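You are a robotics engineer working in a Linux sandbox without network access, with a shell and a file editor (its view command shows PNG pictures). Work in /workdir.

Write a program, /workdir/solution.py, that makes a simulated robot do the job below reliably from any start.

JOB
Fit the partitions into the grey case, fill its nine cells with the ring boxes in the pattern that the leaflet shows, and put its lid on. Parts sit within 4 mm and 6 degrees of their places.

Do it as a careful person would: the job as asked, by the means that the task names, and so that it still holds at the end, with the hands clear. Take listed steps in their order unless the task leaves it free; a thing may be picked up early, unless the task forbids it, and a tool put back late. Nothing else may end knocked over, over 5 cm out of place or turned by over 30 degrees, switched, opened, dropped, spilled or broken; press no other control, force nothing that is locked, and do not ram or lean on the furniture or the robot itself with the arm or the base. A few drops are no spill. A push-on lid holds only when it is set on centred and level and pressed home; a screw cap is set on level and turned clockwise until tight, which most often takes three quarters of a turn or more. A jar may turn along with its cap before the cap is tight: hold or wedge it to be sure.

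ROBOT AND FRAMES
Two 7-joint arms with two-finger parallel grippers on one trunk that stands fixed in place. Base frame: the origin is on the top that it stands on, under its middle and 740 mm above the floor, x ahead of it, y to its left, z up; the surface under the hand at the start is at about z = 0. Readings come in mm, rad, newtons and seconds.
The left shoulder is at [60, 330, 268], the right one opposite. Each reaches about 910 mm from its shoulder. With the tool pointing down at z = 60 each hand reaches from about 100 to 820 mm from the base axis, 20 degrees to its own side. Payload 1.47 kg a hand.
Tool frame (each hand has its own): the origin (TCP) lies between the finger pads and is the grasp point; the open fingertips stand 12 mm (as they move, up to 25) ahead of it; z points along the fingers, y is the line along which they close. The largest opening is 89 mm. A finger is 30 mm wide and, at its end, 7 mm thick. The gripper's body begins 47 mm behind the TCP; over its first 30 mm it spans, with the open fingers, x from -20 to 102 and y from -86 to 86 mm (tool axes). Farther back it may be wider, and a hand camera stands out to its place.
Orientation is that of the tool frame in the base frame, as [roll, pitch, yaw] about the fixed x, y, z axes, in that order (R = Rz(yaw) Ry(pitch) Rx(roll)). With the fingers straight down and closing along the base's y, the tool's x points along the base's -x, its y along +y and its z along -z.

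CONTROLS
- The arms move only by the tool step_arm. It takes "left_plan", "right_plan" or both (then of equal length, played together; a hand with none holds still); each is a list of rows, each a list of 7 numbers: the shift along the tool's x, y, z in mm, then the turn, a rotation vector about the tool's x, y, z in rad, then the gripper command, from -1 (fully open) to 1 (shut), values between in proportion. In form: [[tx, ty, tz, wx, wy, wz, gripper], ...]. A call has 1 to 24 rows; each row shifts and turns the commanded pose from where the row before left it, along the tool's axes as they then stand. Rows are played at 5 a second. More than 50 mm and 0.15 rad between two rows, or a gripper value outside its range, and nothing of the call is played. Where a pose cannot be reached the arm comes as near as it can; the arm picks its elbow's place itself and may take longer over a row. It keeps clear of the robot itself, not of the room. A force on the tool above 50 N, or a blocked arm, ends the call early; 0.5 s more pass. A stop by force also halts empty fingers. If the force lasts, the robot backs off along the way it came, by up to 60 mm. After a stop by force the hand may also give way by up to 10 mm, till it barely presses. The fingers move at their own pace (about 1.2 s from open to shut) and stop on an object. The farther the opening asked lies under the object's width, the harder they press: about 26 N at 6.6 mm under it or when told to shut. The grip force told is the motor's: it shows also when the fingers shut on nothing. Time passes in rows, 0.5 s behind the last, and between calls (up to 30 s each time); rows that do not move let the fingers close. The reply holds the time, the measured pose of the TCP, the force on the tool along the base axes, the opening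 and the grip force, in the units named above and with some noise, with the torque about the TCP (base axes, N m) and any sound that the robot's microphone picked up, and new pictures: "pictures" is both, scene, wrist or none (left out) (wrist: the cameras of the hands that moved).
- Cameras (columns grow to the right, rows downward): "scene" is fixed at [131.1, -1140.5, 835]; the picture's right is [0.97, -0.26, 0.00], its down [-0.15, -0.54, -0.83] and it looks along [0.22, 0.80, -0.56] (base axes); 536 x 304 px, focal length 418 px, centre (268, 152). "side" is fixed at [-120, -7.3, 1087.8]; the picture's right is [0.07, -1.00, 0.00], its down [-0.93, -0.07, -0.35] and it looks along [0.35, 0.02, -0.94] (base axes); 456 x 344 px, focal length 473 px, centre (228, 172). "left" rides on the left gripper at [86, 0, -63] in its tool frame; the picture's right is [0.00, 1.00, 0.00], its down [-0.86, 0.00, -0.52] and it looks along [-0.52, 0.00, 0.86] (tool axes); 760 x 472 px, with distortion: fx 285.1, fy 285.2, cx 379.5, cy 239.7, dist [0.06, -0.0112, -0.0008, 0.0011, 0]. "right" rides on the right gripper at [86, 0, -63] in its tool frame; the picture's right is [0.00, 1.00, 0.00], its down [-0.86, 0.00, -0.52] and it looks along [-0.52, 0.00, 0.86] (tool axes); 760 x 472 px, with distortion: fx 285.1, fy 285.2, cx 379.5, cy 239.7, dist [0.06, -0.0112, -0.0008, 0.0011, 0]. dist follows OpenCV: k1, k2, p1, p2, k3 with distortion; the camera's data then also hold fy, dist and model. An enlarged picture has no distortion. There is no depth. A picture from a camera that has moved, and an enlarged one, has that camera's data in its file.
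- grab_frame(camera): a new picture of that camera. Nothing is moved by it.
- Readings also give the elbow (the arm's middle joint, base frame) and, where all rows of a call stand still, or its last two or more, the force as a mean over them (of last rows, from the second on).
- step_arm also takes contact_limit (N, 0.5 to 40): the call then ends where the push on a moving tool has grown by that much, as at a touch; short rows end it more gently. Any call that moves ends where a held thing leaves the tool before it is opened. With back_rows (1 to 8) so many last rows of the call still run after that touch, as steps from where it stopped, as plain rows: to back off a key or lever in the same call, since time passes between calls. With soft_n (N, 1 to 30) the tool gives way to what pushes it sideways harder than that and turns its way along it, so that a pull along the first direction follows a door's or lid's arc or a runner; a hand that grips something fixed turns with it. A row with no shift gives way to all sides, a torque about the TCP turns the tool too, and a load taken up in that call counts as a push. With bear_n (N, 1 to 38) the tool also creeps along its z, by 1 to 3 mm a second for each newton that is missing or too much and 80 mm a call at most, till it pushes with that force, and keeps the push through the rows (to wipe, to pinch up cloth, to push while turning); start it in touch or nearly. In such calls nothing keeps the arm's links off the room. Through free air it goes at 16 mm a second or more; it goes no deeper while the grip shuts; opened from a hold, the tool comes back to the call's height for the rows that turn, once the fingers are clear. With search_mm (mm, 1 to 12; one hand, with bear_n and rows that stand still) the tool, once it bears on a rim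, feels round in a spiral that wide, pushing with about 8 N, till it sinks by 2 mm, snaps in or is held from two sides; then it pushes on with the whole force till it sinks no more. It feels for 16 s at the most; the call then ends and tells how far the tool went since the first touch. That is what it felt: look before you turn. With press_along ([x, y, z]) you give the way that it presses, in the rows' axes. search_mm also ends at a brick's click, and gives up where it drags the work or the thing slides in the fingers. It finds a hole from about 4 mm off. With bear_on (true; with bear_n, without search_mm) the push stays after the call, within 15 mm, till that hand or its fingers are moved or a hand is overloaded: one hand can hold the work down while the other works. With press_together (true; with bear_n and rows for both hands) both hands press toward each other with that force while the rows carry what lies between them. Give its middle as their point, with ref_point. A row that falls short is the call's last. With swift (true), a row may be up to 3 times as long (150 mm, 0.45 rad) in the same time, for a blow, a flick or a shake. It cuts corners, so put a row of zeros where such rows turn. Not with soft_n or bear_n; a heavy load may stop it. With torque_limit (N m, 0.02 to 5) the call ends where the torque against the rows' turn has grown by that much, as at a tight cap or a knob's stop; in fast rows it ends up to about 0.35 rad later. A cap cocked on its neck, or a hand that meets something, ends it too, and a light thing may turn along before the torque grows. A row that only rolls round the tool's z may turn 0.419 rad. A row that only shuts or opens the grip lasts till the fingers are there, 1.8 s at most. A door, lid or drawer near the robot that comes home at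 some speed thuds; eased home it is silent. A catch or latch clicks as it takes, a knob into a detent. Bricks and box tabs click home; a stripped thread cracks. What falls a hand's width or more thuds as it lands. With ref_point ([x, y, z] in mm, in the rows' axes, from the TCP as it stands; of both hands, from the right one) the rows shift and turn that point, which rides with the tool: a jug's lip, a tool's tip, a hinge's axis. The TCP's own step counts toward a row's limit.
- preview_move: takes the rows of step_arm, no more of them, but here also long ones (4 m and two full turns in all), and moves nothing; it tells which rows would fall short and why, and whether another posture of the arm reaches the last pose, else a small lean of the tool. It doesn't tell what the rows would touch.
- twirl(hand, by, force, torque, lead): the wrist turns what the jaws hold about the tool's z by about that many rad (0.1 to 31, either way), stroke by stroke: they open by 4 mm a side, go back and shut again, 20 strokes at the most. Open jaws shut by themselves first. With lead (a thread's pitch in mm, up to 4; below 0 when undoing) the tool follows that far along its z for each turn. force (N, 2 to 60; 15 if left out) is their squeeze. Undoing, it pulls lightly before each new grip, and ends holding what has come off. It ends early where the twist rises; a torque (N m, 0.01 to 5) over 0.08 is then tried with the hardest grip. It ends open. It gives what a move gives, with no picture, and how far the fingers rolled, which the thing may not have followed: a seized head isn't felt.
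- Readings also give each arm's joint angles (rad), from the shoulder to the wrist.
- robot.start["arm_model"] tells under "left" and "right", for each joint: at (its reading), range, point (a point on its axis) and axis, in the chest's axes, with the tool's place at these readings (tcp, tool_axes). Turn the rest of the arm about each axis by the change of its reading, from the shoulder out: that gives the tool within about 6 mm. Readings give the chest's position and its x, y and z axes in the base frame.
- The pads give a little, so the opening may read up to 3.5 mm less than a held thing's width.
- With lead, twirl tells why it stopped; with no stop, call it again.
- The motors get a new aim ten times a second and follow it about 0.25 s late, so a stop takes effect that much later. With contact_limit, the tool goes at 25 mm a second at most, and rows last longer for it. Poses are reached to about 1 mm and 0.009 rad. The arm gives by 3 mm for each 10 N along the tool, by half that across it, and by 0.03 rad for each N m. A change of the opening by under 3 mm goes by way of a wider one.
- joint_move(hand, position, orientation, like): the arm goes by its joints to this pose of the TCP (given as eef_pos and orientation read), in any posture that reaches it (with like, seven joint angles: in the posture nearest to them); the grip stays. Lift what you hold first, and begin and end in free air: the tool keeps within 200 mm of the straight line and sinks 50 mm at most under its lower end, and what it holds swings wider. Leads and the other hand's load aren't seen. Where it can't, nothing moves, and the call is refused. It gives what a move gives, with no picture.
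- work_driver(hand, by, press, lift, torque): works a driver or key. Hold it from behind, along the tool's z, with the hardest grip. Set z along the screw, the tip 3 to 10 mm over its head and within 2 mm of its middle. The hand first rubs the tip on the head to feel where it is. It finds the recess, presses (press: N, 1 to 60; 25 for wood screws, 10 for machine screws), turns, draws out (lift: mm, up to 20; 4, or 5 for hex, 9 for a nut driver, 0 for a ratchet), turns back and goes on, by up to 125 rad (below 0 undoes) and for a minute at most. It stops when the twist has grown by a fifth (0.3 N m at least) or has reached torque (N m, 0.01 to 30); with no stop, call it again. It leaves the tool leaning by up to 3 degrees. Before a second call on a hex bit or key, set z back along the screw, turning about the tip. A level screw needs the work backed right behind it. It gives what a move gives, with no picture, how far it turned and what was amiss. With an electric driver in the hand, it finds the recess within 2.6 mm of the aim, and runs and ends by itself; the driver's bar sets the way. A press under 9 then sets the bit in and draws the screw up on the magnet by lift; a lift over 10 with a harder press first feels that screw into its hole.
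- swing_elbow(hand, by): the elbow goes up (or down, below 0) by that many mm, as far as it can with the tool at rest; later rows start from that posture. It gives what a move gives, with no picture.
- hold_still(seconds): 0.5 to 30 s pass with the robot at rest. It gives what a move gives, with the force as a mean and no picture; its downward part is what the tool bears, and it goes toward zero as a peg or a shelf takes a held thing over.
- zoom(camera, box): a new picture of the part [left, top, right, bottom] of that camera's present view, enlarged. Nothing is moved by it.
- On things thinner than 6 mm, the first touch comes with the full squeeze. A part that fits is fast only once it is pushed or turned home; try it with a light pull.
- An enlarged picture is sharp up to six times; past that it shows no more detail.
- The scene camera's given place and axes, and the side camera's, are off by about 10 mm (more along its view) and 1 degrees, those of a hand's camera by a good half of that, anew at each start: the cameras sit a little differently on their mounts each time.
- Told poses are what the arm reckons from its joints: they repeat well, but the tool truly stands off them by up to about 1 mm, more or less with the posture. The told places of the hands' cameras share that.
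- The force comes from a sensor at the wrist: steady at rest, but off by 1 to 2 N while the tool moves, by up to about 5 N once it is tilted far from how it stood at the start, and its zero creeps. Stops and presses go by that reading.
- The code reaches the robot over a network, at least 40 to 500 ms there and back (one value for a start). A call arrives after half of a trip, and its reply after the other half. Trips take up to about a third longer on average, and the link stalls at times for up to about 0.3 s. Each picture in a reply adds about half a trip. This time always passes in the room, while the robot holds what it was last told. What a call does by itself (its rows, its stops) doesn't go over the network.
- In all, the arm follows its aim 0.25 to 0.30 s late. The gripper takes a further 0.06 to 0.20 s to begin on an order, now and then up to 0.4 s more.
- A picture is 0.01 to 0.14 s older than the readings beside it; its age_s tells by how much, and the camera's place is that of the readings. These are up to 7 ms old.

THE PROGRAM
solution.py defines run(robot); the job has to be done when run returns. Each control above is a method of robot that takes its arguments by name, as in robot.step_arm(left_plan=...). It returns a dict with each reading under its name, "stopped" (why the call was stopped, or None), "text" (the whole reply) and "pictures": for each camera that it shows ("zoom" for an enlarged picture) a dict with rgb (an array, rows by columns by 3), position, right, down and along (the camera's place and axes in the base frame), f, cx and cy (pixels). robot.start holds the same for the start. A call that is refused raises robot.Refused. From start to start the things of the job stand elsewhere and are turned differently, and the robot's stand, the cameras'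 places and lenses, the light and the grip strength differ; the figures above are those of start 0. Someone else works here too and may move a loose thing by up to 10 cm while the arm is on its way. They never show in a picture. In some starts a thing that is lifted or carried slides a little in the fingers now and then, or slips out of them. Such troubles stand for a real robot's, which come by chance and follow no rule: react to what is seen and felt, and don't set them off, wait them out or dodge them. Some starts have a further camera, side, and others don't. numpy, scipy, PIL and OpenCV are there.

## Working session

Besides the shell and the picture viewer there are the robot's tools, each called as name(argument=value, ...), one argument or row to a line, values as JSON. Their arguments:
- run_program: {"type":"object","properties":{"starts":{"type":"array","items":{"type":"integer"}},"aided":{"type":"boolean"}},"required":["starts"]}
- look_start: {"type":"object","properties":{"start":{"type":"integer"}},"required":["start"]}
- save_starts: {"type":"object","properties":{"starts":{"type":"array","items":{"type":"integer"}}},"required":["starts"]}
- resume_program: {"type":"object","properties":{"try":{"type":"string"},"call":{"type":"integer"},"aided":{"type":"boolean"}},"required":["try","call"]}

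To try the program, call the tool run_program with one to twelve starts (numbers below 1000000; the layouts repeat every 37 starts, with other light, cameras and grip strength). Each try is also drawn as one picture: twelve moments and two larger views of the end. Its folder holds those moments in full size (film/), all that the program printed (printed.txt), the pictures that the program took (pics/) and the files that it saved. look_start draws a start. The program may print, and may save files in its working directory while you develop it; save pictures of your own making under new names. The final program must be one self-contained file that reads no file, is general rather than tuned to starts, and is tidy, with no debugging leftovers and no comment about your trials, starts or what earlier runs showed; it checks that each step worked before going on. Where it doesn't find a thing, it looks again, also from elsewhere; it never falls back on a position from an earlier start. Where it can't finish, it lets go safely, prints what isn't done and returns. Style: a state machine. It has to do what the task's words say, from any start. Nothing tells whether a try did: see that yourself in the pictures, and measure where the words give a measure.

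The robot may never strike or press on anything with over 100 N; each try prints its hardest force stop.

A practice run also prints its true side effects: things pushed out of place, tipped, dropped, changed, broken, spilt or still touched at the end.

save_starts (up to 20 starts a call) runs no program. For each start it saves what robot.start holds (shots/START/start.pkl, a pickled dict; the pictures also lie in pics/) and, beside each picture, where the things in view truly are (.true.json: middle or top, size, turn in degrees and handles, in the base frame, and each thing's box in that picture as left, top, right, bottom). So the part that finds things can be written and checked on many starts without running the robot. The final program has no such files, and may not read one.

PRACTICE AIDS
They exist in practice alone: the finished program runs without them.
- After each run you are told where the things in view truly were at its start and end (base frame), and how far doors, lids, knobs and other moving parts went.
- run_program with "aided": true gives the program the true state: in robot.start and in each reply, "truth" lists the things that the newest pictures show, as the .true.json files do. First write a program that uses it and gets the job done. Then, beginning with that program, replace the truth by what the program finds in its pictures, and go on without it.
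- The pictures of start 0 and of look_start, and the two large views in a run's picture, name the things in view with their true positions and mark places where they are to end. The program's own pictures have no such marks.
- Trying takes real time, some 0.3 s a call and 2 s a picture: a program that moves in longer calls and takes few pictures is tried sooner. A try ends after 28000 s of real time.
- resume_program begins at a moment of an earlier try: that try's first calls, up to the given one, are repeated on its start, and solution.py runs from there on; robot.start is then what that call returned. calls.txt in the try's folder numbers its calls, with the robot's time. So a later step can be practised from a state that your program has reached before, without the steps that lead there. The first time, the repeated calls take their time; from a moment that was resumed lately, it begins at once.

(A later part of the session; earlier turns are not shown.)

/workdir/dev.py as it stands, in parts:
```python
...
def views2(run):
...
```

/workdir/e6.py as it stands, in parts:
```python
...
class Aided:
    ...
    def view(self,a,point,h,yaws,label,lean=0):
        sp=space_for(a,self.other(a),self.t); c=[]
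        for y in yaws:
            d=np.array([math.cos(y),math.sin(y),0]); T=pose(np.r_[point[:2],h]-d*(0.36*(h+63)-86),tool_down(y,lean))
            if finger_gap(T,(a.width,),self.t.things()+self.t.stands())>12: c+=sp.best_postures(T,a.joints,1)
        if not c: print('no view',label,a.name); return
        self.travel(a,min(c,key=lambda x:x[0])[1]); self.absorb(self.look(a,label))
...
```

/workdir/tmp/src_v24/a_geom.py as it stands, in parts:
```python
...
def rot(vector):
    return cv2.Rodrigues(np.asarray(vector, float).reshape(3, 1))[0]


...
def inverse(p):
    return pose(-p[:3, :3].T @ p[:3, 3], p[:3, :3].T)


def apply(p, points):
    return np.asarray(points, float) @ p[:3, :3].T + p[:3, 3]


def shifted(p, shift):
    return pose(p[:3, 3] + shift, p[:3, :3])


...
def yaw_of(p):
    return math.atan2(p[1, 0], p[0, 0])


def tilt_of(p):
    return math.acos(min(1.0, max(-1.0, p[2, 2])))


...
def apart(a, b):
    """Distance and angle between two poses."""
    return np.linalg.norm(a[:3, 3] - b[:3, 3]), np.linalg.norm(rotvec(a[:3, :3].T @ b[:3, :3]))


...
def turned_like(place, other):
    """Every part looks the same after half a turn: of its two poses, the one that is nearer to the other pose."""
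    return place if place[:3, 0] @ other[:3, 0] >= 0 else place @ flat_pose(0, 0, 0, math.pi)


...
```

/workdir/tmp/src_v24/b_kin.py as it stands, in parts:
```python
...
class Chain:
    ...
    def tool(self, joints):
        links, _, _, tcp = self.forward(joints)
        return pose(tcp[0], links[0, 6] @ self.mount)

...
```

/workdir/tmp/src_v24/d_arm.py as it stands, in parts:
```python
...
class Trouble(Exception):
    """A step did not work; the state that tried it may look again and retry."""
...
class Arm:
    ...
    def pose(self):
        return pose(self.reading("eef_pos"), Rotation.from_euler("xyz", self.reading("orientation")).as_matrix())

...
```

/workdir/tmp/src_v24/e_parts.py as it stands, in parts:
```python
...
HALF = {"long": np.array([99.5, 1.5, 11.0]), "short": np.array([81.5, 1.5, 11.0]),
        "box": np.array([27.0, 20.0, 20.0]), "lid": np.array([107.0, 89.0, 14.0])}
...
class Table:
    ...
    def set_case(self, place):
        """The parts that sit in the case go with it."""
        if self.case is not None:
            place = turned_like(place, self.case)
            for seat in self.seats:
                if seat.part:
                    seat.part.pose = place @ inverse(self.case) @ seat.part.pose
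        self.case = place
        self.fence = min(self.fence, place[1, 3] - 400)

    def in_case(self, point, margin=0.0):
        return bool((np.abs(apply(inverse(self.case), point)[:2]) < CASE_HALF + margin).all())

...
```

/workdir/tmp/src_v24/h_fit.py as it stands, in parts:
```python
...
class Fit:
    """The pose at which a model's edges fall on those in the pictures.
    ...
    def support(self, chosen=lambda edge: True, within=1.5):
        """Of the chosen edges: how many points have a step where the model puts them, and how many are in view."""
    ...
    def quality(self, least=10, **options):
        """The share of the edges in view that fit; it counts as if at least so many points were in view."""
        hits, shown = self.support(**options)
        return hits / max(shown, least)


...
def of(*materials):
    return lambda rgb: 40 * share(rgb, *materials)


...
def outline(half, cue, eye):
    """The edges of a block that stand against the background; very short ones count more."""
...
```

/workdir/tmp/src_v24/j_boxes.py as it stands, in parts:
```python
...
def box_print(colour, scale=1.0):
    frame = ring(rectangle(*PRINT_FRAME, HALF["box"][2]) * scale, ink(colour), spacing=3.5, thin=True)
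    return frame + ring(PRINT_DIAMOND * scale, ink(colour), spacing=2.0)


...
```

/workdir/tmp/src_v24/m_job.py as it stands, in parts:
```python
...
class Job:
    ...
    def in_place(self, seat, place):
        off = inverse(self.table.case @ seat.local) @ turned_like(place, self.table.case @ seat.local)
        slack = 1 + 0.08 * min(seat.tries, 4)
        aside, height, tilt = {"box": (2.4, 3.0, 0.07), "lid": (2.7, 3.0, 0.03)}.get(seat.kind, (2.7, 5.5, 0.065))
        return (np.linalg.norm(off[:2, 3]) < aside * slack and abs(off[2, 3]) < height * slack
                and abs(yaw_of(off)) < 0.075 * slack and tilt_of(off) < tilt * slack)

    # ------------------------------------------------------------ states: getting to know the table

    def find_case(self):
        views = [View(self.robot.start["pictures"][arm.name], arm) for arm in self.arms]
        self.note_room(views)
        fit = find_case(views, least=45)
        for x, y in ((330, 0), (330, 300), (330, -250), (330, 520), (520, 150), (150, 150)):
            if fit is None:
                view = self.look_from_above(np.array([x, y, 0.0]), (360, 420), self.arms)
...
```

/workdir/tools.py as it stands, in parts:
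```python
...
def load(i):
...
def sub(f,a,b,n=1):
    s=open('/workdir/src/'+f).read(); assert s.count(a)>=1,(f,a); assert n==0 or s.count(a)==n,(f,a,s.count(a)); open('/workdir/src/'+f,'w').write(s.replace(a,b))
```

View /workdir/tmp/o.png

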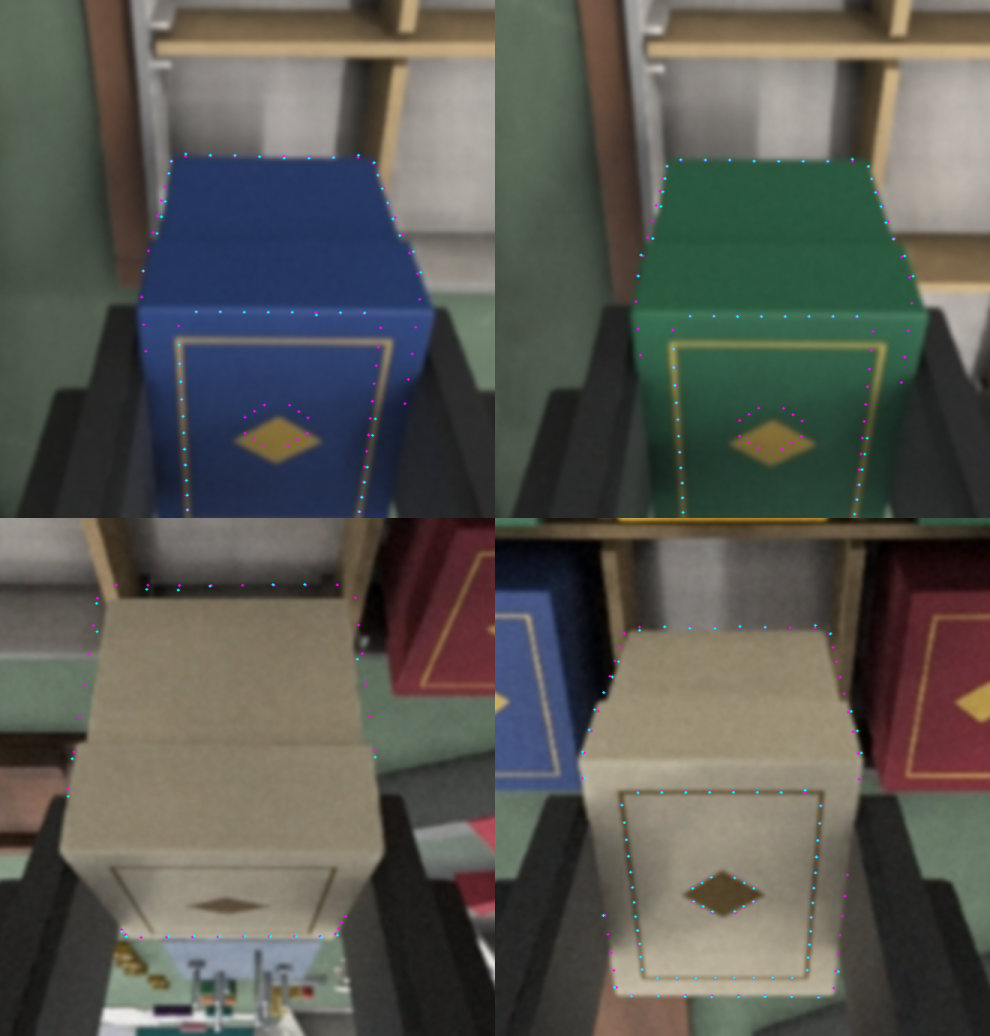

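```bash
cd /workdir && for d in runs/*/; do [ -f $d/log2.pkl ] && [ -d $d/pics ] && echo -n "$(basename $d):$(ls $d/pics | wc -l) "; done; echo; df -h /workdir | tail -1; grep -n "fit_held_box" src/*.py
```

```text
012_start0:148 014_start38:140 014_start49:166 014_start53:162 016_start57:138 016_start58:166 016_start61:150 016_start67:146 016_start86:162 016_start90:156 025_start188:168 025_start189:140 025_start190:182 025_start193:154 025_start194:148 025_start195:142 025_start196:162 025_start197:164 025_start198:76 025_start199:162 025_start202:148 025_start203:144 030_start198:198 031_start198:20 032_start0:110 032_start16:166 032_start20:82 032_start6:126 033_start190:62 033_start195:58 033_start197:48 033_start198:50 033_start53:48 033_start57:50 033_start61:48 033_start67:58 034_start0:244 034_start6:188 035_start0:234 035_start6:218 036_start0:348 036_start6:450 037_start0:194 037_start2:202 037_start6:226 037_start7:292 038_start10:156 038_start3:130 038_start4:148 038_start5:156 038_start8:160 038_start9:136 039_start5:20 040_start11:152 040_start12:150 040_start13:152 040_start14:144 040_start17:154 040_start18:150 040_start19:178 040_start21:140 040_start22:154 040_start23:172 040_start24:144 040_start25:144 042_start12:150 042_start32:150 042_start33:156 042_start34:108 042_start35:172 042_start36:150 043_start34:26 044_start1:114 044_start12:92 044_start20:76 044_start26:90 044_start29:90 044_start30:84 044_start32:96 044_start34:88 045_start12:94 048_start20:64 049_start12:38 050_start40:92 050_start46:112 050_start51:128 050_start56:108 050_start59:108 050_start64:120 050_start70:80 050_start72:142 051_start40:42 052_start70:34 053_start70:20 054_start72:32 056_start3700:88 056_start3701:94 056_start3716:148 056_start3717:120 056_start3724:84 056_start3726:82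 056_start3730:112 056_start3733:94 062_start37015:202 062_start481233:216 
/dev/vda        252G  7.9G   74G  10% /
src/j_boxes.py:19:def fit_held_box(view, colour, start, loose):
src/m_job.py:139:            place = fit_held_box(view, part.colour, part.pose, (2, 2, 2, 0.03, 0.03, 0.03))
src/m_job.py:161:            return fit_held_box(view, part.colour, expected, loose)
src/m_job.py:419:        place = fit_held_box(view, part.colour, part.pose, (3, 3, 0, 0, 0, 0.05)) if part.kind == "box" else self.measure(view, part)
```

```bash
cd /workdir && cat > t_held5.py <<'E'
from dev import *
import multiprocessing as mp
def parts(view, colour, start):
    scale, pressed = np.ones(3), np.abs(view.tool[:3, 1] @ start[:3, :2]).argmax()
    scale[pressed] = np.clip(view.width / (2 * HALF["box"][pressed]), 0.95, 1)
    border = functools.partial(outline, (HALF["box"] - (0.5, 0.5, 0)) * scale, of(colour))
    def model(eye):
        return border(eye) + box_print(colour, scale) * int(eye[2] - HALF["box"][2] > 0.2 * np.linalg.norm(eye))
    return border,model
def cands(view,colour,start,loose):
    border,model=parts(view,colour,start)
    out={}
    out['A']=Fit([view], model, Fit([view], border, start, loose, (22, 10)).pose, loose, (5, 3, 2))
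    out['B']=Fit([view], model, start, loose, (12, 5, 3, 2))
    out['C']=Fit([view], model, start, loose, (5, 3, 2))
    out['D']=Fit([view], model, Fit([view], border, start, loose*(1,1,1,0.1,0.1,0.1), (22, 10)).pose, loose, (5, 3, 2))
    out['E']=Fit([view], model, start, loose, (22, 10, 5, 3, 2))
    return out
def job(run):
    res=[]
    try: L=views2(run)
    except Exception as e: return res
    for i,r in enumerate(L):
        if r and r.get('state')=='line_up' and r.get('part') and r['part'][0]=='box' and r['truth'] and r['held'] is not None:
            try: v=r['view']()
            except Exception as e: continue
            colour=r['part'][1]; exp=v.tool@r['held']
            ts=[x for x in r['truth'] if x['name'].startswith(colour+' ring') and np.linalg.norm(np.array(x['centre'])-exp[:3,3])<20]
            if not ts: continue
            t=ts[0]
            closing=np.abs(v.tool[:3,1]@exp[:3,:3])>0.7
            loose=np.r_[np.where(closing,1.0,4.0),np.where(closing,0.06,0.012)]
            c=cands(v,colour,exp,loose)
            eye=apply(inverse(exp),v.eye)
            res.append(dict(run=run,i=i,colour=colour,t=t,exp=exp,printed=eye[2]-20>0.2*np.linalg.norm(eye),tool=v.tool,fits={k:(f.pose,f.quality(25,within=2),f.support(within=2),f.support(within=1)) for k,f in c.items()}))
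    return res
if __name__=='__main__':
    runs=[os.path.basename(d) for d in sorted(glob.glob('runs/0[1-6]*')) if os.path.exists(d+'/log2.pkl') and os.path.basename(d)[:3] in '016 025 038 040 042 050 062'.split()]
    with mp.Pool(2) as p: R=sum(p.map(job,runs),[])
    pickle.dump(R,open('tmp/held5.pkl','wb')); print(len(R))
E
time python t_held5.py
cat > t_held6.py <<'E'
from dev import *
R=pickle.load(open('tmp/held5.pkl','rb'))
def err(r,p): return np.linalg.norm(p[:2,3]-r['t']['centre'][:2]), abs(math.degrees(tilt_of(p))-r['t']['tilt'])
print('n',len(R),'printed',sum(r['printed'] for r in R))
for combo in 'A B C D E AB AC AD AE BD ABD ABC ABE ABCDE'.split():
  s=combo
  for pr in (True,False):
    E=[];none=0
    for r in R:
        if r['printed']!=pr: continue
        p,q,_,_=max((r['fits'][k] for k in combo),key=lambda f:f[1])
        if q<=0.5: none+=1; p=r['exp']
        E.append(err(r,p))
    E=np.array(E); s+=f"\t| none {none} rms {np.sqrt((E[:,0]**2).mean()):.2f} >2: {(E[:,0]>2).sum()} >2.7: {(E[:,0]>2.7).sum()} tilt>2.5: {(E[:,1]>2.5).sum()}"
  print(s)
E=np.array([err(r,r['exp']) for r in R]); print('exp',np.sqrt((E[:,0]**2).mean()),np.sort(E[:,0])[-12:],np.sort(E[:,1])[-25:])
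E
python t_held6.py
```

```text
470
n 470 printed 468
A	| none 3 rms 1.24 >2: 40 >2.7: 4 tilt>2.5: 46	| none 0 rms 4.13 >2: 2 >2.7: 2 tilt>2.5: 0
B	| none 1 rms 1.23 >2: 41 >2.7: 5 tilt>2.5: 6	| none 1 rms 2.75 >2: 1 >2.7: 1 tilt>2.5: 0
C	| none 7 rms 1.24 >2: 42 >2.7: 4 tilt>2.5: 23	| none 0 rms 2.94 >2: 1 >2.7: 1 tilt>2.5: 1
D	| none 4 rms 1.24 >2: 39 >2.7: 6 tilt>2.5: 23	| none 1 rms 3.06 >2: 1 >2.7: 1 tilt>2.5: 0
E	| none 0 rms 1.23 >2: 38 >2.7: 4 tilt>2.5: 0	| none 1 rms 2.84 >2: 1 >2.7: 1 tilt>2.5: 0
AB	| none 0 rms 1.23 >2: 40 >2.7: 5 tilt>2.5: 6	| none 0 rms 4.13 >2: 2 >2.7: 2 tilt>2.5: 0
AC	| none 0 rms 1.23 >2: 39 >2.7: 4 tilt>2.5: 23	| none 0 rms 2.94 >2: 1 >2.7: 1 tilt>2.5: 1
AD	| none 3 rms 1.23 >2: 40 >2.7: 4 tilt>2.5: 23	| none 0 rms 4.13 >2: 2 >2.7: 2 tilt>2.5: 0
AE	| none 0 rms 1.23 >2: 39 >2.7: 4 tilt>2.5: 0	| none 0 rms 4.17 >2: 2 >2.7: 2 tilt>2.5: 0
BD	| none 0 rms 1.23 >2: 43 >2.7: 5 tilt>2.5: 6	| none 1 rms 3.06 >2: 1 >2.7: 1 tilt>2.5: 0
ABD	| none 0 rms 1.23 >2: 41 >2.7: 5 tilt>2.5: 6	| none 0 rms 4.13 >2: 2 >2.7: 2 tilt>2.5: 0
ABC	| none 0 rms 1.23 >2: 38 >2.7: 4 tilt>2.5: 6	| none 0 rms 2.94 >2: 1 >2.7: 1 tilt>2.5: 1
ABE	| none 0 rms 1.23 >2: 41 >2.7: 4 tilt>2.5: 0	| none 0 rms 4.17 >2: 2 >2.7: 2 tilt>2.5: 0
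ABCDE	| none 0 rms 1.23 >2: 40 >2.7: 4 tilt>2.5: 0	| none 0 rms 2.94 >2: 1 >2.7: 1 tilt>2.5: 1
exp 1.4836524147186199 [2.74 2.76 2.77 2.81 3.01 3.02 3.03 3.09 3.11 3.14 3.15 3.19] [1.74 1.76 5.85 5.86 5.86 5.88 5.91 5.94 5.99 6.65 6.7  6.76 6.76 6.78 6.78 6.8  6.81 6.81 6.82 6.89 6.89 6.9  6.9  6.92 6.92]
real	1m0.608s
user	1m48.640s
sys	0m0.531s
```

```bash
cd /workdir && cat > t_held7.py <<'E'
from t_held5 import *
R=pickle.load(open('tmp/held5.pkl','rb'))
def job2(run):
    rng=np.random.default_rng(1); L=views2(run); res=[]
    for r0 in [r for r in R if r['run']==run]:
        r=L[r0['i']]; v=r['view'](); colour=r0['colour']
        ref=r0['fits']['E'][0]
        d=pose((rng.uniform(-6,6),0,rng.uniform(-6,6)),rot((0,rng.uniform(-.14,.14),0)))
        exp=v.tool@d@inverse(v.tool)@ref
        closing=np.abs(v.tool[:3,1]@exp[:3,:3])>0.7
        loose=np.r_[np.where(closing,1.0,4.0),np.where(closing,0.06,0.012)]
        border,model=parts(v,colour,exp)
        c={'A':Fit([v], model, Fit([v], border, exp, loose, (22, 10)).pose, loose, (5, 3, 2)),
           'E':Fit([v], model, exp, loose, (22, 10, 5, 3, 2)),
           'F':Fit([v], model, Fit([v], model, exp, loose, (22, 10)).pose, loose, (5, 3, 2)),
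           'G':Fit([v], model, Fit([v], border, exp, loose, (22, 10)).pose, loose, (14,5, 3, 2))}
        res.append(dict(r0,exp=exp,ref=ref,fits={k:(f.pose,f.quality(25,within=2),0,0) for k,f in c.items()}))
    return res
if __name__=='__main__':
    with mp.Pool(2) as p: Q=sum(p.map(job2,sorted({r['run'] for r in R})),[])
    for combo in 'A E F G AE AF EG FG'.split():
        E=[];none=0
        for r in Q:
            p,q,_,_=max((r['fits'][k] for k in combo),key=lambda f:f[1])
            if q<=0.5: none+=1; continue
            E.append(apart(p,r['ref']))
        E=np.array(E); print(combo,'none',none,'>1.5mm',(E[:,0]>1.5).sum(),'>2.5deg',(E[:,1]>.044).sum())
E
python t_held7.py
```

```text
A none 0 >1.5mm 4 >2.5deg 57
E none 0 >1.5mm 1 >2.5deg 0
F none 0 >1.5mm 1 >2.5deg 0
G none 0 >1.5mm 0 >2.5deg 0
AE none 0 >1.5mm 1 >2.5deg 0
AF none 0 >1.5mm 1 >2.5deg 0
EG none 0 >1.5mm 1 >2.5deg 0
FG none 0 >1.5mm 0 >2.5deg 0
```

```bash
cd /workdir && cat > t_held8.py <<'E'
from t_held5 import *
def job3(run):
    res=[]
    try: L=views2(run)
    except Exception: return res
    for i,r in enumerate(L):
        if not(r and r.get('part') and r['part'][0]=='box' and r['truth']): continue
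        if r['state']=='reach': loose=(3,3,0,0,0,0.05)
        elif r['state']=='approach' and tilt_of(r['part'][2])>0.15: loose=(2,2,2,.03,.03,.03)
        else: continue
        try: v=r['view']()
        except Exception: continue
        colour,exp=r['part'][1:]
        ts=sorted([x for x in r['truth'] if x['name'].startswith(colour+' ring')],key=lambda x:np.linalg.norm(np.array(x['centre'])-exp[:3,3]))
        d=np.linalg.norm(np.array(ts[0]['centre'])-exp[:3,3]) if ts else 999
        border,model=parts(v,colour,exp)
        c={'A':Fit([v], model, Fit([v], border, exp, loose, (22, 10)).pose, loose, (5, 3, 2)),'E':Fit([v], model, exp, loose, (22, 10, 5, 3, 2))}
        res.append((run,i,r['state'],colour,d,{k:(f.quality(25,within=2),*apart(f.pose,exp),np.linalg.norm(f.pose[:3,3]-ts[0]['centre']) if ts else 0) for k,f in c.items()}))
    return res
if __name__=='__main__':
    runs=[os.path.basename(d) for d in sorted(glob.glob('runs/0[2-6]*')) if os.path.exists(d+'/log2.pkl')]
    with mp.Pool(2) as p: Q=sum(p.map(job3,runs),[])
    for st in ('reach','approach'):
        S=[q for q in Q if q[2]==st]; still=[q for q in S if q[4]<5]; moved=[q for q in S if q[4]>=5]
        print(st,len(still),len(moved))
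        for k in 'AE':
            v=np.array([q[5][k] for q in still]); print(' ',k,'still: q min',np.sort(v[:,0])[:5],'shift max',np.sort(v[:,1])[-4:],'ang',np.sort(v[:,2])[-3:],'err',np.sort(v[:,3])[-3:])
            if moved: v=np.array([q[5][k] for q in moved]); print(' ',k,'moved: q max',np.sort(v[:,0])[-5:])
E
python t_held8.py
```

```text
reach 479 11
  A still: q min [0.54 0.55 0.61 0.67 0.68] shift max [1.06 1.26 1.52 1.73] ang [0.01 0.02 0.02] err [3.07 3.16 3.46]
  A moved: q max [0.   0.01 0.01 0.06 0.07]
  E still: q min [0.54 0.55 0.61 0.67 0.69] shift max [1.06 1.26 1.49 1.72] ang [0.02 0.02 0.02] err [3.07 3.16 3.47]
  E moved: q max [0.03 0.03 0.05 0.07 0.08]
approach 36 5
  A still: q min [0.79 0.8  0.81 0.82 0.83] shift max [4.25 4.27 4.44 7.99] ang [0.14 0.14 0.15] err [5.49 5.6  5.8 ]
  A moved: q max [0.81 0.82 0.96 1.   1.  ]
  E still: q min [0.71 0.76 0.78 0.8  0.81] shift max [3.62 4.04 4.08 7.02] ang [0.13 0.14 0.14] err [5.28 5.33 5.42]
  E moved: q max [0.81 0.83 0.96 0.98 1.  ]
```

```bash
cd /workdir && python - <<'E'
from tools import *
sub('j_boxes.py','''    border = functools.partial(outline, (HALF["box"] - (0.5, 0.5, 0)) * scale, of(colour))

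    def model(eye):
        return border(eye) + box_print(colour, scale) * int(eye[2] - HALF["box"][2] > 0.2 * np.linalg.norm(eye))

    fit = Fit([view], model, Fit([view], border, start, loose, (22, 10)).pose, loose, (5, 3, 2))
''','''
    def model(eye):
        border = outline((HALF["box"] - (0.5, 0.5, 0)) * scale, of(colour), eye)
        return border + box_print(colour, scale) * int(eye[2] - HALF["box"][2] > 0.2 * np.linalg.norm(eye))

    fit = Fit([view], model, start, loose, (22, 10, 5, 3, 2))
''')
E
grep -n "functools" src/*.py; grep -nE "\-> |held:|lowered|in_place|measure|^[a-z]|\] (verify|inspect)" tmp/062_start481233.txt | awk -F: '$1>60' | grep -vE "in_place True" | cut -c1-150 | sed -n 1,110p
```

```text
src/a_geom.py:4:import functools
src/g_view.py:26:    own, rest = (np.sqrt(functools.reduce(np.minimum, [
src/g_view.py:86:    @functools.cached_property
src/k_flat.py:16:    model = functools.partial(outline, half, any_card)
src/k_flat.py:37:    fits = [Fit([view], functools.partial(outline, half, any_card), start, (1, 0.5, 3, 0, 0.03, 0.003), (6, 3)) for start in starts]
src/k_flat.py:73:@functools.cache
src/k_loose.py:138:    model, stencils = functools.partial(outline, part.half, mix(1, 0, 0)), [stencil(view, part) for view in views]
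61: measure cream ring box: [ 363.5 -130.6 23. ] yaw -89.7 tilt 0.0 err [-0.5 1.4 0. ] yaw 0.3
62: in_place False: [-3.9 1.2 0. ] yaw 0.1 tilt 0.0
63:verify: the cream ring box does not sit right
64: in_place False: [-3.9 1.2 0. ] yaw 0.1 tilt 0.0
65: -> cream ring box at (0, -68) in the case: right cost 4.4 from [ 363.5 -130.6 23. ] yaw -89.7 tilt 0.0 grasp [ 0. 0. 37.8] w 40.0 open 48.0 tilt 0
66: measure cream ring box: [ 363.8 -131.3 23. ] yaw -89.7 tilt 0.0 err [-0.2 0.7 0. ] yaw 0.3
68: held: [ 363.9 -126.8 75.6] yaw -89.5 tilt 0.3 err [-0.1 1.2 0.6] yaw -0.5 vs expected [-1.7 -0.1 0. ] yaw 0.1 tilt 0.3
70: lowered: gap 0.1 F [ 0.7 -0.9 1.7] T [8. 6. 1.]
71:[360s #197] verify
73: measure cream ring box: [ 363.9 -128.6 23. ] yaw -89.9 tilt 0.0 err [-0.1 0.4 0. ] yaw 0.1
75: -> red ring box at (-56, 68) in the case: right cost 1.2 from [149.4 156.1 20. ] yaw 3.7 tilt 0.0 grasp [ 0. 0. 29.5] w 40.0 open 56.0 tilt 0
76: measure red ring box: [149.1 156. 20. ] yaw 4.3 tilt 0.0 err [-0.9 1. 0. ] yaw 0.3
78: held: [308. 7.5 75.3] yaw -89.5 tilt 0.8 err [ 0. 0.5 -0.7] yaw 0.5 vs expected [ 0.2 0.1 -0.4] yaw 0.1 tilt 0.7
80: lowered: gap -0.5 F [-0.1 -1. 2.1] T [ 3. -1. -1.]
81:[385s #212] verify
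83: measure red ring box: [307.1 9.1 23. ] yaw -89.6 tilt 0.0 err [-0.9 1.1 0. ] yaw 0.4
85: -> green ring box at (-56, 0) in the case: right cost 4.2 from [152.4 -26.6 20. ] yaw 124.8 tilt 0.0 grasp [ 0. 0. 37.8] w 40.0 open 48.0 tilt 0
86: measure green ring box: [151.7 -25.8 20. ] yaw 124.8 tilt 0.0 err [-1.3 1.2 0. ] yaw -0.2
88: held: [308.1 -59. 74.9] yaw 90.4 tilt 0.5 err [ 0.1 -0. -0.1] yaw 0.4 vs expected [-0. 0.1 -0.7] yaw 0.0 tilt 0.4
90: lowered: gap -0.6 F [-0.2 -1. 2.1] T [8. 5. 0.]
91:[408s #227] verify
93: measure green ring box: [307.8 -58. 23. ] yaw 90.4 tilt 0.0 err [-0.2 1. 0. ] yaw 0.4
95: -> blue ring box at (-56, -68) in the case: right cost 4.9 from [201.8 316.7 20. ] yaw 16.4 tilt 0.0 grasp [ 0. 0. 37.8] w 40.0 open 48.0 tilt 0
96: measure blue ring box: [202.5 315.5 20. ] yaw 16.1 tilt 0.0 err [-0.5 0.5 0. ] yaw 0.1
98: held: [ 308.1 -127.1 75. ] yaw -89.2 tilt 0.9 err [-0.9 -0.1 -0. ] yaw 0.8 vs expected [ 2.1 0.4 -0.6] yaw 0.4 tilt 0.5
100: lowered: gap -0.5 F [ 0.7 -0.9 1.2] T [17. 15. 1.]
101:[433s #242] verify
103: measure blue ring box: [ 307.6 -126.2 23. ] yaw -90.0 tilt 0.0 err [-0.4 -0.2 0. ] yaw -0.0
105: -> lid at (0, 0) in the case: right cost 1.1 from [ 510.1 -353.3 14. ] yaw 31.2 tilt 0.0 grasp [ 0. 0. 41.5] w 22.0 open 40.0 tilt 0
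106:[433s #243] inspect
108: measure blue ring box: [421.5 10.5 23. ] yaw 90.3 tilt 0.0 err [-0.5 0.5 0. ] yaw 0.3
110: measure green ring box: [420. -58.4 23. ] yaw 89.9 tilt 0.0 err [-0. 0.6 0. ] yaw -0.1
112: measure red ring box: [ 421.1 -125.9 23. ] yaw 90.3 tilt 0.0 err [-0.9 0.1 0. ] yaw 0.3
114: measure cream ring box: [365.1 11.4 23. ] yaw 90.2 tilt 0.0 err [-0.9 0.4 0. ] yaw 0.2
115: in_place False: [ 2.5 -1.1 0. ] yaw -0.1 tilt 0.0
116: measure yellow ring box: [362.2 -59.6 23. ] yaw 90.2 tilt 0.0 err [-0.8 0.4 0. ] yaw 0.2
118: measure cream ring box: [ 363.8 -129.2 23. ] yaw -89.8 tilt 0.0 err [-0.2 -0.2 0. ] yaw 0.2
120: measure red ring box: [306.8 8.6 23. ] yaw -89.4 tilt 0.0 err [-1.2 0.6 0. ] yaw 0.6
122: measure green ring box: [307.6 -59.3 23. ] yaw 90.5 tilt 0.0 err [-0.4 -0.3 0. ] yaw 0.5
124: measure blue ring box: [ 307.9 -126.3 23. ] yaw -89.9 tilt 0.0 err [-0.1 -0.3 0. ] yaw 0.1
126: in_place False: [ 2.5 -1.1 0. ] yaw -0.1 tilt 0.0
127: -> cream ring box at (0, 68) in the case: right cost 3.9 from [365.1 11.4 23. ] yaw 90.2 tilt 0.0 grasp [ 0. 0. 37.8] w 40.0 open 48.0 tilt 0
128: measure cream ring box: [364.8 11. 23. ] yaw 90.2 tilt 0.0 err [-1.2 0. 0. ] yaw 0.2
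130: held: [363.1 8. 76.2] yaw 90.3 tilt 0.2 err [-0.9 -1. 0.2] yaw 0.3 vs expected [-1.6 -0.2 0.1] yaw 0.1 tilt 0.1
132: lowered: gap 0.1 F [ 0.2 -0.8 1.2] T [16. -1. 1.]
133:[457s #258] verify
135: measure cream ring box: [363.1 11. 23. ] yaw 90.3 tilt 0.0 err [-0.9 0. 0. ] yaw 0.3
137: -> lid at (0, 0) in the case: right cost 1.1 from [ 510.1 -353.3 14. ] yaw 31.2 tilt 0.0 grasp [ 0. 0. 41.5] w 22.0 open 40.0 tilt 0
138:[457s #259] inspect
140: measure blue ring box: [421.3 10.8 23. ] yaw 90.2 tilt 0.0 err [-0.7 0.8 0. ] yaw 0.2
142: measure green ring box: [419.8 -58.2 23. ] yaw 90.0 tilt 0.0 err [-0.2 0.8 0. ] yaw -0.0
144: measure red ring box: [ 420.9 -125.8 23. ] yaw 90.5 tilt 0.0 err [-1.1 0.2 0. ] yaw 0.5
146: measure cream ring box: [362.7 11.8 23. ] yaw 90.5 tilt 0.0 err [-1.3 0.8 0. ] yaw 0.5
147: in_place False: [2.9 1.3 0. ] yaw 0.2 tilt 0.0
148: measure yellow ring box: [361.9 -59.3 23. ] yaw 90.3 tilt 0.0 err [-1.1 0.7 0. ] yaw 0.3
150: measure cream ring box: [ 363.6 -129.1 23. ] yaw -89.9 tilt 0.0 err [-0.4 -0.1 0. ] yaw 0.1
152: measure red ring box: [306.5 8.8 23. ] yaw -89.5 tilt 0.0 err [-1.5 0.8 0. ] yaw 0.5
154: measure green ring box: [307.3 -59. 23. ] yaw 90.7 tilt 0.0 err [-0.7 -0. 0. ] yaw 0.7
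156: measure blue ring box: [ 307.6 -126.2 23. ] yaw -90.0 tilt 0.0 err [-0.4 -0.2 0. ] yaw -0.0
158: in_place False: [2.9 1.3 0. ] yaw 0.2 tilt 0.0
159: -> cream ring box at (0, 68) in the case: right cost 3.9 from [362.7 11.8 23. ] yaw 90.5 tilt 0.0 grasp [ 0. 0. 37.8] w 40.0 open 48.0 tilt 0
160: measure cream ring box: [363.2 10.8 23. ] yaw 90.2 tilt 0.0 err [-0.8 -0.2 0. ] yaw 0.2
162: held: [362.6 8.9 75.3] yaw 90.5 tilt 0.1 err [-0.4 -1.1 0.3] yaw 0.5 vs expected [-1.6 -0.2 0.3] yaw 0.1 tilt 0.2
164: lowered: gap 0.3 F [ 0.4 -1.7 1.7] T [17. 10. 0.]
165:[481s #274] verify
167: measure cream ring box: [363.2 10.9 23. ] yaw 90.5 tilt 0.0 err [-0.8 -0.1 0. ] yaw 0.5
169: -> lid at (0, 0) in the case: right cost 1.1 from [ 510.1 -353.3 14. ] yaw 31.2 tilt 0.0 grasp [ 0. 0. 41.5] w 22.0 open 40.0 tilt 0
170:[481s #275] inspect
172: measure blue ring box: [421.4 10.6 23. ] yaw 90.2 tilt 0.0 err [-0.6 0.6 0. ] yaw 0.2
174: measure green ring box: [419.8 -58.2 23. ] yaw 89.9 tilt 0.0 err [-0.2 0.8 0. ] yaw -0.1
176: measure red ring box: [ 420.9 -125.9 23. ] yaw 90.5 tilt 0.0 err [-1.1 0.1 0. ] yaw 0.5
178: measure cream ring box: [362.9 11.5 23. ] yaw 90.6 tilt 0.0 err [-1.1 0.5 0. ] yaw 0.6
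179: in_place False: [2.6 1.2 0. ] yaw 0.3 tilt 0.0
180: measure yellow ring box: [361.9 -59.4 23. ] yaw 90.3 tilt 0.0 err [-1.1 0.6 0. ] yaw 0.3
182: measure cream ring box: [ 363.5 -129.2 23. ] yaw -89.9 tilt 0.0 err [-0.5 -0.2 0. ] yaw 0.1
184: measure red ring box: [306.5 8.9 23. ] yaw -89.4 tilt 0.0 err [-1.5 0.9 0. ] yaw 0.6
186: measure green ring box: [307.3 -59.1 23. ] yaw 90.4 tilt 0.0 err [-0.7 -0.1 0. ] yaw 0.4
188: measure blue ring box: [ 307.6 -126.3 23. ] yaw -90.0 tilt 0.0 err [-0.4 -0.3 0. ] yaw 0.0
190: in_place False: [2.6 1.2 0. ] yaw 0.3 tilt 0.0
191: -> cream ring box at (0, 68) in the case: right cost 3.9 from [362.9 11.5 23. ] yaw 90.6 tilt 0.0 grasp [ 0. 0. 37.8] w 40.0 open 48.0 tilt 0
192: measure cream ring box: [363.1 10.9 23. ] yaw 90.5 tilt 0.0 err [-0.9 -0.1 0. ] yaw 0.5
194: held: [364. 8.4 75.1] yaw 90.8 tilt 0.2 err [-0. -0.6 0.1] yaw -0.2 vs expected [-1.5 -0.3 -0.1] yaw 0.3 tilt 0.3
196: lowered: gap 0.2 F [ 0. -1.3 0.9] T [14. 3. 0.]
197:[504s #290] verify
199: measure cream ring box: [362.9 10.4 23. ] yaw 90.2 tilt 0.0 err [-0.1 0.4 0. ] yaw 0.2
201: -> lid at (0, 0) in the case: right cost 1.1 from [ 510.1 -353.3 14. ] yaw 31.2 tilt 0.0 grasp [ 0. 0. 41.5] w 22.0 open 40.0 tilt 0
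202:[504s #291] inspect
204: measure blue ring box: [421.3 10.7 23. ] yaw 90.2 tilt 0.0 err [-0.7 0.7 0. ] yaw 0.2
206: measure green ring box: [419.8 -58.2 23. ] yaw 90.1 tilt 0.0 err [-0.2 0.8 0. ] yaw 0.1
208: measure red ring box: [ 420.9 -125.9 23. ] yaw 90.5 tilt 0.0 err [-1.1 0.1 0. ] yaw 0.5
210: measure cream ring box: [362.6 10.9 23. ] yaw 90.3 tilt 0.0 err [-0.4 0.9 0. ] yaw 0.3
211: in_place False: [2. 1.5 0. ] yaw 0.0 tilt 0.0
212: measure yellow ring box: [361.9 -59.4 23. ] yaw 90.2 tilt 0.0 err [-1.1 0.6 0. ] yaw 0.2
214: measure cream ring box: [ 363.6 -129.2 23. ] yaw -89.9 tilt 0.0 err [-0.4 -0.2 0. ] yaw 0.1
216: measure red ring box: [306.6 8.9 23. ] yaw -89.5 tilt 0.0 err [-1.4 0.9 0. ] yaw 0.5
218: measure green ring box: [307.3 -59.1 23. ] yaw 90.4 tilt 0.0 err [-0.7 -0.1 0. ] yaw 0.4
220: measure blue ring box: [ 307.6 -126.2 23. ] yaw -89.9 tilt 0.0 err [-0.4 -0.2 0. ] yaw 0.1
222: in_place False: [2. 1.5 0. ] yaw 0.0 tilt 0.0
223: -> cream ring box at (0, 68) in the case: right cost 3.9 from [362.6 10.9 23. ] yaw 90.3 tilt 0.0 grasp [ 0. 0. 37.8] w 40.0 open 48.0 tilt 0
224: measure cream ring box: [362.9 10.5 23. ] yaw 90.2 tilt 0.0 err [-0.1 0.5 0. ] yaw 0.2
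226: held: [363.4 8. 75. ] yaw 90.3 tilt 0.1 err [-0.6 -1. -0. ] yaw 0.3 vs expected [-1.9 -0.2 -0. ] yaw -0.0 tilt 0.2
228: lowered: gap -0.0 F [-0.1 -1.3 1.3] T [17. -1. 1.]
229:[528s #306] verify
231: measure cream ring box: [362.9 11.4 23. ] yaw 90.4 tilt 0.0 err [-0.1 0.4 0. ] yaw 0.4
232: in_place False: [2.4 1.2 0. ] yaw 0.1 tilt 0.0
233:verify: the cream ring box does not sit right
234: in_place False: [2.4 1.2 0. ] yaw 0.1 tilt 0.0
235: -> cream ring box at (0, 68) in the case: right cost 3.9 from [362.9 11.4 23. ] yaw 90.4 tilt 0.0 grasp [ 0. 0. 37.8] w 40.0 open 48.0 tilt 0
236: measure cream ring box: [362.8 11.2 23. ] yaw 90.2 tilt 0.0 err [-0.2 0.2 0. ] yaw 0.2
238: held: [362.9 8.5 75.4] yaw 90.4 tilt 0.2 err [-0.1 -0.5 0.4] yaw 0.4 vs expected [-1.5 -0.2 0.1] yaw 0.1 tilt 0.1
```

```bash
cd /workdir && awk '/^\[4(33|57)s/{p=1} /^\[481s/{p=0} p' runs/062_start481233/log.txt | grep -E "^\[|pic |stopped|lowered|held|case ok" | sed 's/stopped in row \([0-9]*\).*tool got/row \1/' | cut -c1-200 | sed -n 1,60p; sed -n 1,200p src/d_arm.py
```

```text
[433s #242] verify
    pic 59 call 243 tool [ 307.6 -125.   121.6]
    case ok True moved [-0.1 -0.2] 0.02 err [-0.7 -0.4] 0.32
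[433s #243] choose
[433s #243] clear_lid
[433s #243] inspect
    pic 60 call 245 tool [362.6 -43.4 171.6]
    case ok True moved [0.1 0.3] -0.07 err [-0.6 -0.1] 0.25
[435s #245] choose
[435s #245] approach
    pic 61 call 249 tool [363.6  12.5 136.6]
[438s #249] reach
[443s #250] grasp
[448s #252] carry
[449s #253] line_up
    pic 62 call 255 tool [362.9   9.7 114.7]
    held: [363.1   8.   76.2] yaw 90.3 tilt 0.2 err [-0.9 -1.   0.2] yaw 0.3 vs expected [-1.6 -0.2  0.1] yaw 0.1 tilt 0.1
    case ok False moved [0. 0.] 0.00 err [-0.6 -0.1] 0.25
[450s #255] set_box
    #256 stopped step_arm: row 16 pos [364.5  11.3  61.6] F [ 0.2 -0.8  1.2] w 39.2
    lowered: gap 0.1 F [ 0.2 -0.8  1.2] T [16. -1.  1.]
[454s #256] release
[457s #258] verify
    pic 63 call 259 tool [362.8  11.9 121.6]
    case ok False moved [0. 0.] 0.00 err [-0.6 -0.1] 0.25
[457s #259] choose
[457s #259] clear_lid
[457s #259] inspect
    pic 64 call 261 tool [362.6 -44.  171.2]
    case ok False moved [0. 0.] 0.00 err [-0.6 -0.1] 0.25
[458s #261] choose
[458s #261] approach
    pic 65 call 265 tool [361.5  12.8 136.4]
[462s #265] reach
[466s #266] grasp
[472s #268] carry
[473s #269] line_up
    pic 66 call 271 tool [362.4  10.1 113.1]
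    held: [362.6   8.9  75.3] yaw 90.5 tilt 0.1 err [-0.4 -1.1  0.3] yaw 0.5 vs expected [-1.6 -0.2  0.3] yaw 0.1 tilt 0.2
    case ok False moved [0. 0.] 0.00 err [-0.6 -0.1] 0.25
[474s #271] set_box
    #272 stopped step_arm: row 16 pos [364.5  10.3  61.1] F [ 0.4 -1.7  1.7] w 39.2
    lowered: gap 0.3 F [ 0.4 -1.7  1.7] T [17. 10.  0.]
[478s #272] release

# ---------------------------------------------------------------- moving

class Trouble(Exception):
    """A step did not work; the state that tried it may look again and retry."""


class NoWay(Trouble):
    """An arm can't get to where it was sent; it still stands in free air."""


class Arm:
    """One arm with its gripper: keeps the newest readings and plays moves."""

    def __init__(self, robot, name, readings):
        self.robot, self.name, self.readings = robot, name, readings
        self.chain = Chain(robot.start["arm_model"][name], robot.start["chest position"])
        self.opening = MAX_OPENING
        self.load = np.zeros((0, 4))
        self.mount = inverse(self.pose) @ camera_pose(robot.start["pictures"][name])
        self.mount_error = np.zeros(6)
        self.calibrated = False
        self.gains = None
        self.case = None  # where this arm's camera found the case
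        self.parking = None
        self.aim = self.pose

    def reading(self, key):
        return np.array(self.readings[f"{self.name}_{key}"], float)

    @property
    def pose(self):
        return pose(self.reading("eef_pos"), Rotation.from_euler("xyz", self.reading("orientation")).as_matrix())

    @property
    def joints(self):
        return self.reading("joint angles")

    @property
    def width(self):
        return float(self.reading("grip_width"))

    def choose_parking(self, walls):
        """High over its own side, with the shoulder's bulge turned to the back; it leans away from a near wall."""
        side = self.chain.sign[0]
        for lean in (-0.1, 0.12, 0.22):
            self.parking = np.array([1.45 * side, lean, -1.45 * side, 1.25, 0.0, 1.9, -1.6 * side]) * self.chain.sign
            if block_gap(arm_balls(self.chain, self.parking)[0], walls)[0] > 50:
                break

    def note(self, reply):
        self.readings.update(reply)
        return reply

    def plan(self, rows):
        command = float(np.clip(1 - 2 * self.opening / MAX_OPENING, -1, 1))
        return {f"{self.name}_plan": [[float(value) for value in row] + [command] for row in rows]}

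    def play(self, rows, **options):
        return self.note(self.robot.step_arm(**self.plan(rows), **options))

    def may_reach(self, target):
        """Whether the robot's guard against meeting itself allows the pose in some posture."""
        step = inverse(self.pose) @ target
        reply = self.robot.preview_move(**self.plan([np.r_[step[:3, 3], rotvec(step[:3, :3])]]))
        return "no clear posture" not in reply["text"]

    def rows_through(self, targets, step):
        rows = []
        for start, end in zip([self.aim, *targets], targets):
            turn, shift = rotvec(start[:3, :3].T @ end[:3, :3]), end[:3, 3] - start[:3, 3]
            count = math.ceil(max(1, np.linalg.norm(shift) / step, np.linalg.norm(turn) / min(0.1, step / 150)))
            rows += [np.r_[(start[:3, :3] @ rot(turn * i / count)).T @ shift / count, turn / count] for i in range(count)]
        return rows

    def glide(self, *targets, step=20.0, **options):
        """Goes straight from pose to pose; tells whether it got to the last one."""
        rows = self.rows_through(targets, step)
        for first in range(0, len(rows), 24):
            if self.play(rows[first:first + 24], **options)["stopped"]:
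                self.aim = self.pose
                return False
        distance, angle = apart(self.pose, targets[-1])
        arrived = distance < 3 and angle < 0.03
        self.aim = targets[-1] if arrived else self.pose
        return arrived

    def grip(self, opening):
        self.opening = opening
        self.play([np.zeros(6)])

    def joint_move(self, joints):
        target = self.chain.tool(joints)
        reply = self.note(self.robot.joint_move(
            hand=self.name, position=target[:3, 3].tolist(), like=np.asarray(joints).tolist(),
            orientation=Rotation.from_matrix(target[:3, :3]).as_euler("xyz").tolist()))
        self.aim = self.pose if reply["stopped"] else target
        return not reply["stopped"]

    def legs(self, start, goal):
        """Splits a joint move until the tool keeps near the straight line between the ends of each part."""
        path = self.chain.forward(start + np.linspace(0, 1, 9)[:, None] * (goal - start))[3]
        stray = np.linalg.norm(path - (path[0] + np.linspace(0, 1, 9)[:, None] * (path[-1] - path[0])), axis=1)
        if stray.max() < 120 and path[:, 2].min() > min(path[0, 2], path[-1, 2]) - 30:
            return [goal] if np.abs(goal - start).max() > 0.004 else []
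        return self.legs(start, (start + goal) / 2) + self.legs((start + goal) / 2, goal)
```

```bash
cd /workdir && sed -n 296,342p src/m_job.py; grep -n "class Seat" -A28 src/e_parts.py; grep -n "\.local\b" src/*.py | grep -v grasp; grep -n "def shifted" -A4 src/a_geom.py
```

```text
    def examine(self):
        """Looks at a fallen part from several sides to learn how it lies."""
        view, rough = self.sighting
        view = view or self.look_from_above(rough[:3, 3])
        views = [] if view is None else [view] + self.look_round(view.arm, rough[:3, 3], 180)
        for view in views:
            self.note_parts(view, ("box",))
        known = [part for part in self.table.loose(self.seat) if part.kind == "box" and apart(part.pose, rough)[0] < 30]
        part = known[0] if known else Part(self.seat.kind, None, self.seat.colour)
        self.table.forget(part)
        if self.table.missing(self.seat):
            place = fit_fallen(views, self.table, part, rough) if len(views) > 1 else None
            part.pose, part.seen_from = part.pose if place is None else place, 0.0
            self.table.parts += [] if part.pose is None else [part]
        return self.choose

    # ------------------------------------------------------------ states: one part

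    def choose(self):
        """Plans the next part in the leaflet's order. One that has gone astray comes first, one that makes trouble waits."""
        open_seats = [seat for seat in self.table.seats if seat.part is None]
        stage = [seat for seat in open_seats if seat.kind == open_seats[0].kind and seat.tries < 10 and seat.searches < 14]
        for self.seat in sorted(stage, key=lambda seat: (not any(map(self.table.astray, self.table.loose(seat))), seat.tries // 3)):
            self.transfer, goal = None, self.table.case @ self.seat.local
            loose = self.table.loose(self.seat)
            near = [part for part in loose if apart(part.pose, goal)[0] < 28]
            if near and self.in_place(self.seat, near[0].pose):
                self.seat.part = near[0]
                return self.choose
            if self.table.missing(self.seat) and self.seat.searches < 3:
                return self.search
            for part in filter(self.table.doubtful, loose):
                self.sighting, part.seen_from = (None, part.pose), 0.0
                return self.examine
            strays = list(filter(self.table.astray, loose))
            others = [part for part in loose if part not in strays]
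            self.transfer = self.plan(near, goal) if near else self.plan(strays, goal) or self.plan(others, goal)
            if self.transfer and self.seat.kind == "lid":
                return self.clear_lid
            if self.transfer:
                return self.drag if self.transfer.dragged else self.pinch_up if self.transfer.onward else self.approach
            if loose and self.seat.tries < 2:
                break
        return self.reconsider if stage else self.finish

    def reconsider(self):
        """As far as is known, there is no way to any part for the seat: one of them is looked at anew."""
44:class Seat:
45-    """Where one part belongs, in the case's frame."""
46-
47-    def __init__(self, kind, x, y, z, yaw, colour=None):
48-        self.kind, self.colour, self.local = kind, colour, flat_pose(x, y, z, yaw)
49-        self.part = None
50-        self.tries = self.searches = 0
51-
52-    def __str__(self):
53-        return f"{Part(self.kind, None, self.colour)} at ({self.local[0, 3]:.0f}, {self.local[1, 3]:.0f}) in the case"
54-
55-    def takes(self, part):
56-        return (part.kind, part.colour) == (self.kind, self.colour)
57-
58-
59-def seats_in_order(pattern):
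60-    """The leaflet's steps: long partitions, short partitions, the three rows, the lid."""
61-    across, level = math.pi / 2, CASE_FLOOR + HALF["long"][2]
62-    seats = [Seat("long", x, 0, level, across) for x in (SLOT_X, -SLOT_X)]
63-    seats += [Seat("short", 0, y, level, 0) for y in (SLOT_Y, -SLOT_Y)]
64-    for (row, column), colour in zip(CELLS, pattern):
65-        seats.append(Seat("box", 2 * SLOT_X * row, 2 * SLOT_Y * column, CASE_FLOOR + HALF["box"][2], across, colour))
66-    return seats + [Seat("lid", 0, 0, LID_SEAT, across)]
67-
68-
69-class Grasp:
70-    """A way to hold a part: the TCP's pose in the part's frame, and the openings round it."""
71-
72-    def __init__(self, local, width, play, cost):
src/e_parts.py:48:        self.kind, self.colour, self.local = kind, colour, flat_pose(x, y, z, yaw)
src/e_parts.py:53:        return f"{Part(self.kind, None, self.colour)} at ({self.local[0, 3]:.0f}, {self.local[1, 3]:.0f}) in the case"
src/e_parts.py:73:        self.local, self.width, self.cost = local, width, cost
src/e_parts.py:78:        meant = inverse(self.local)
src/e_parts.py:206:        cells = [self.case @ seat.local for seat in self.seats if seat.kind == "box"]
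src/f_plan.py:128:        meeting = max(both_ways(flat_pose(*spot, yaw)), key=lambda place: (place @ pinches[0].local)[:3, 2] @ across)
src/m_job.py:202:        return turned_like(self.table.case @ self.seat.local, self.transfer.goal)
src/m_job.py:222:        off = inverse(self.table.case @ seat.local) @ turned_like(place, self.table.case @ seat.local)
src/m_job.py:319:            self.transfer, goal = None, self.table.case @ self.seat.local
57:def shifted(p, shift):
58-    return pose(p[:3, 3] + shift, p[:3, :3])
59-
60-
61-def raised(p, height):
```

```bash
cd /workdir && python - <<'E'
from tools import *
sub('e_parts.py','''        self.tries = self.searches = 0
''','''        self.tries = self.searches = 0
        self.correction = np.zeros(3)  # added to the aim after a part has missed the place
''')
sub('m_job.py','''        return turned_like(self.table.case @ self.seat.local, self.transfer.goal)
''','''        return shifted(turned_like(self.table.case @ self.seat.local, self.transfer.goal), self.seat.correction)
''')
sub('m_job.py','''                and abs(yaw_of(off)) < 0.075 * slack and tilt_of(off) < tilt * slack)
''','''                and abs(yaw_of(off)) < 0.075 * slack and tilt_of(off) < tilt * slack)

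    def accept(self, seat, part, place):
        """Whether the part counts as seated; a box that misses narrowly is next aimed a little the other way."""
        part.pose, seat.part = place, part if self.in_place(seat, place) else None
        miss = (place - self.table.case @ seat.local)[:3, 3] * (1, 1, 0)
        if seat.part is None and seat.kind == "box" and np.linalg.norm(miss) < 5:
            seat.correction = np.clip(seat.correction - 0.4 * miss, -1.5, 1.5)
        return seat.part is not None
''')
sub('m_job.py','''                        seat.part.pose = place
                        seat.part = seat.part if self.in_place(seat, place) else None
''','''                        seat.tries += not self.accept(seat, seat.part, place)
''')
sub('m_job.py','''        part.pose = place
        if not self.in_place(self.seat, place):
            raise Trouble(f"the {part} does not sit right")
        self.seat.part = part
        return self.choose
''','''        if not self.accept(self.seat, part, place):
            raise Trouble(f"the {part} does not sit right")
        return self.choose
''')
E
./mkdev.sh
```

```text
(no output)
```

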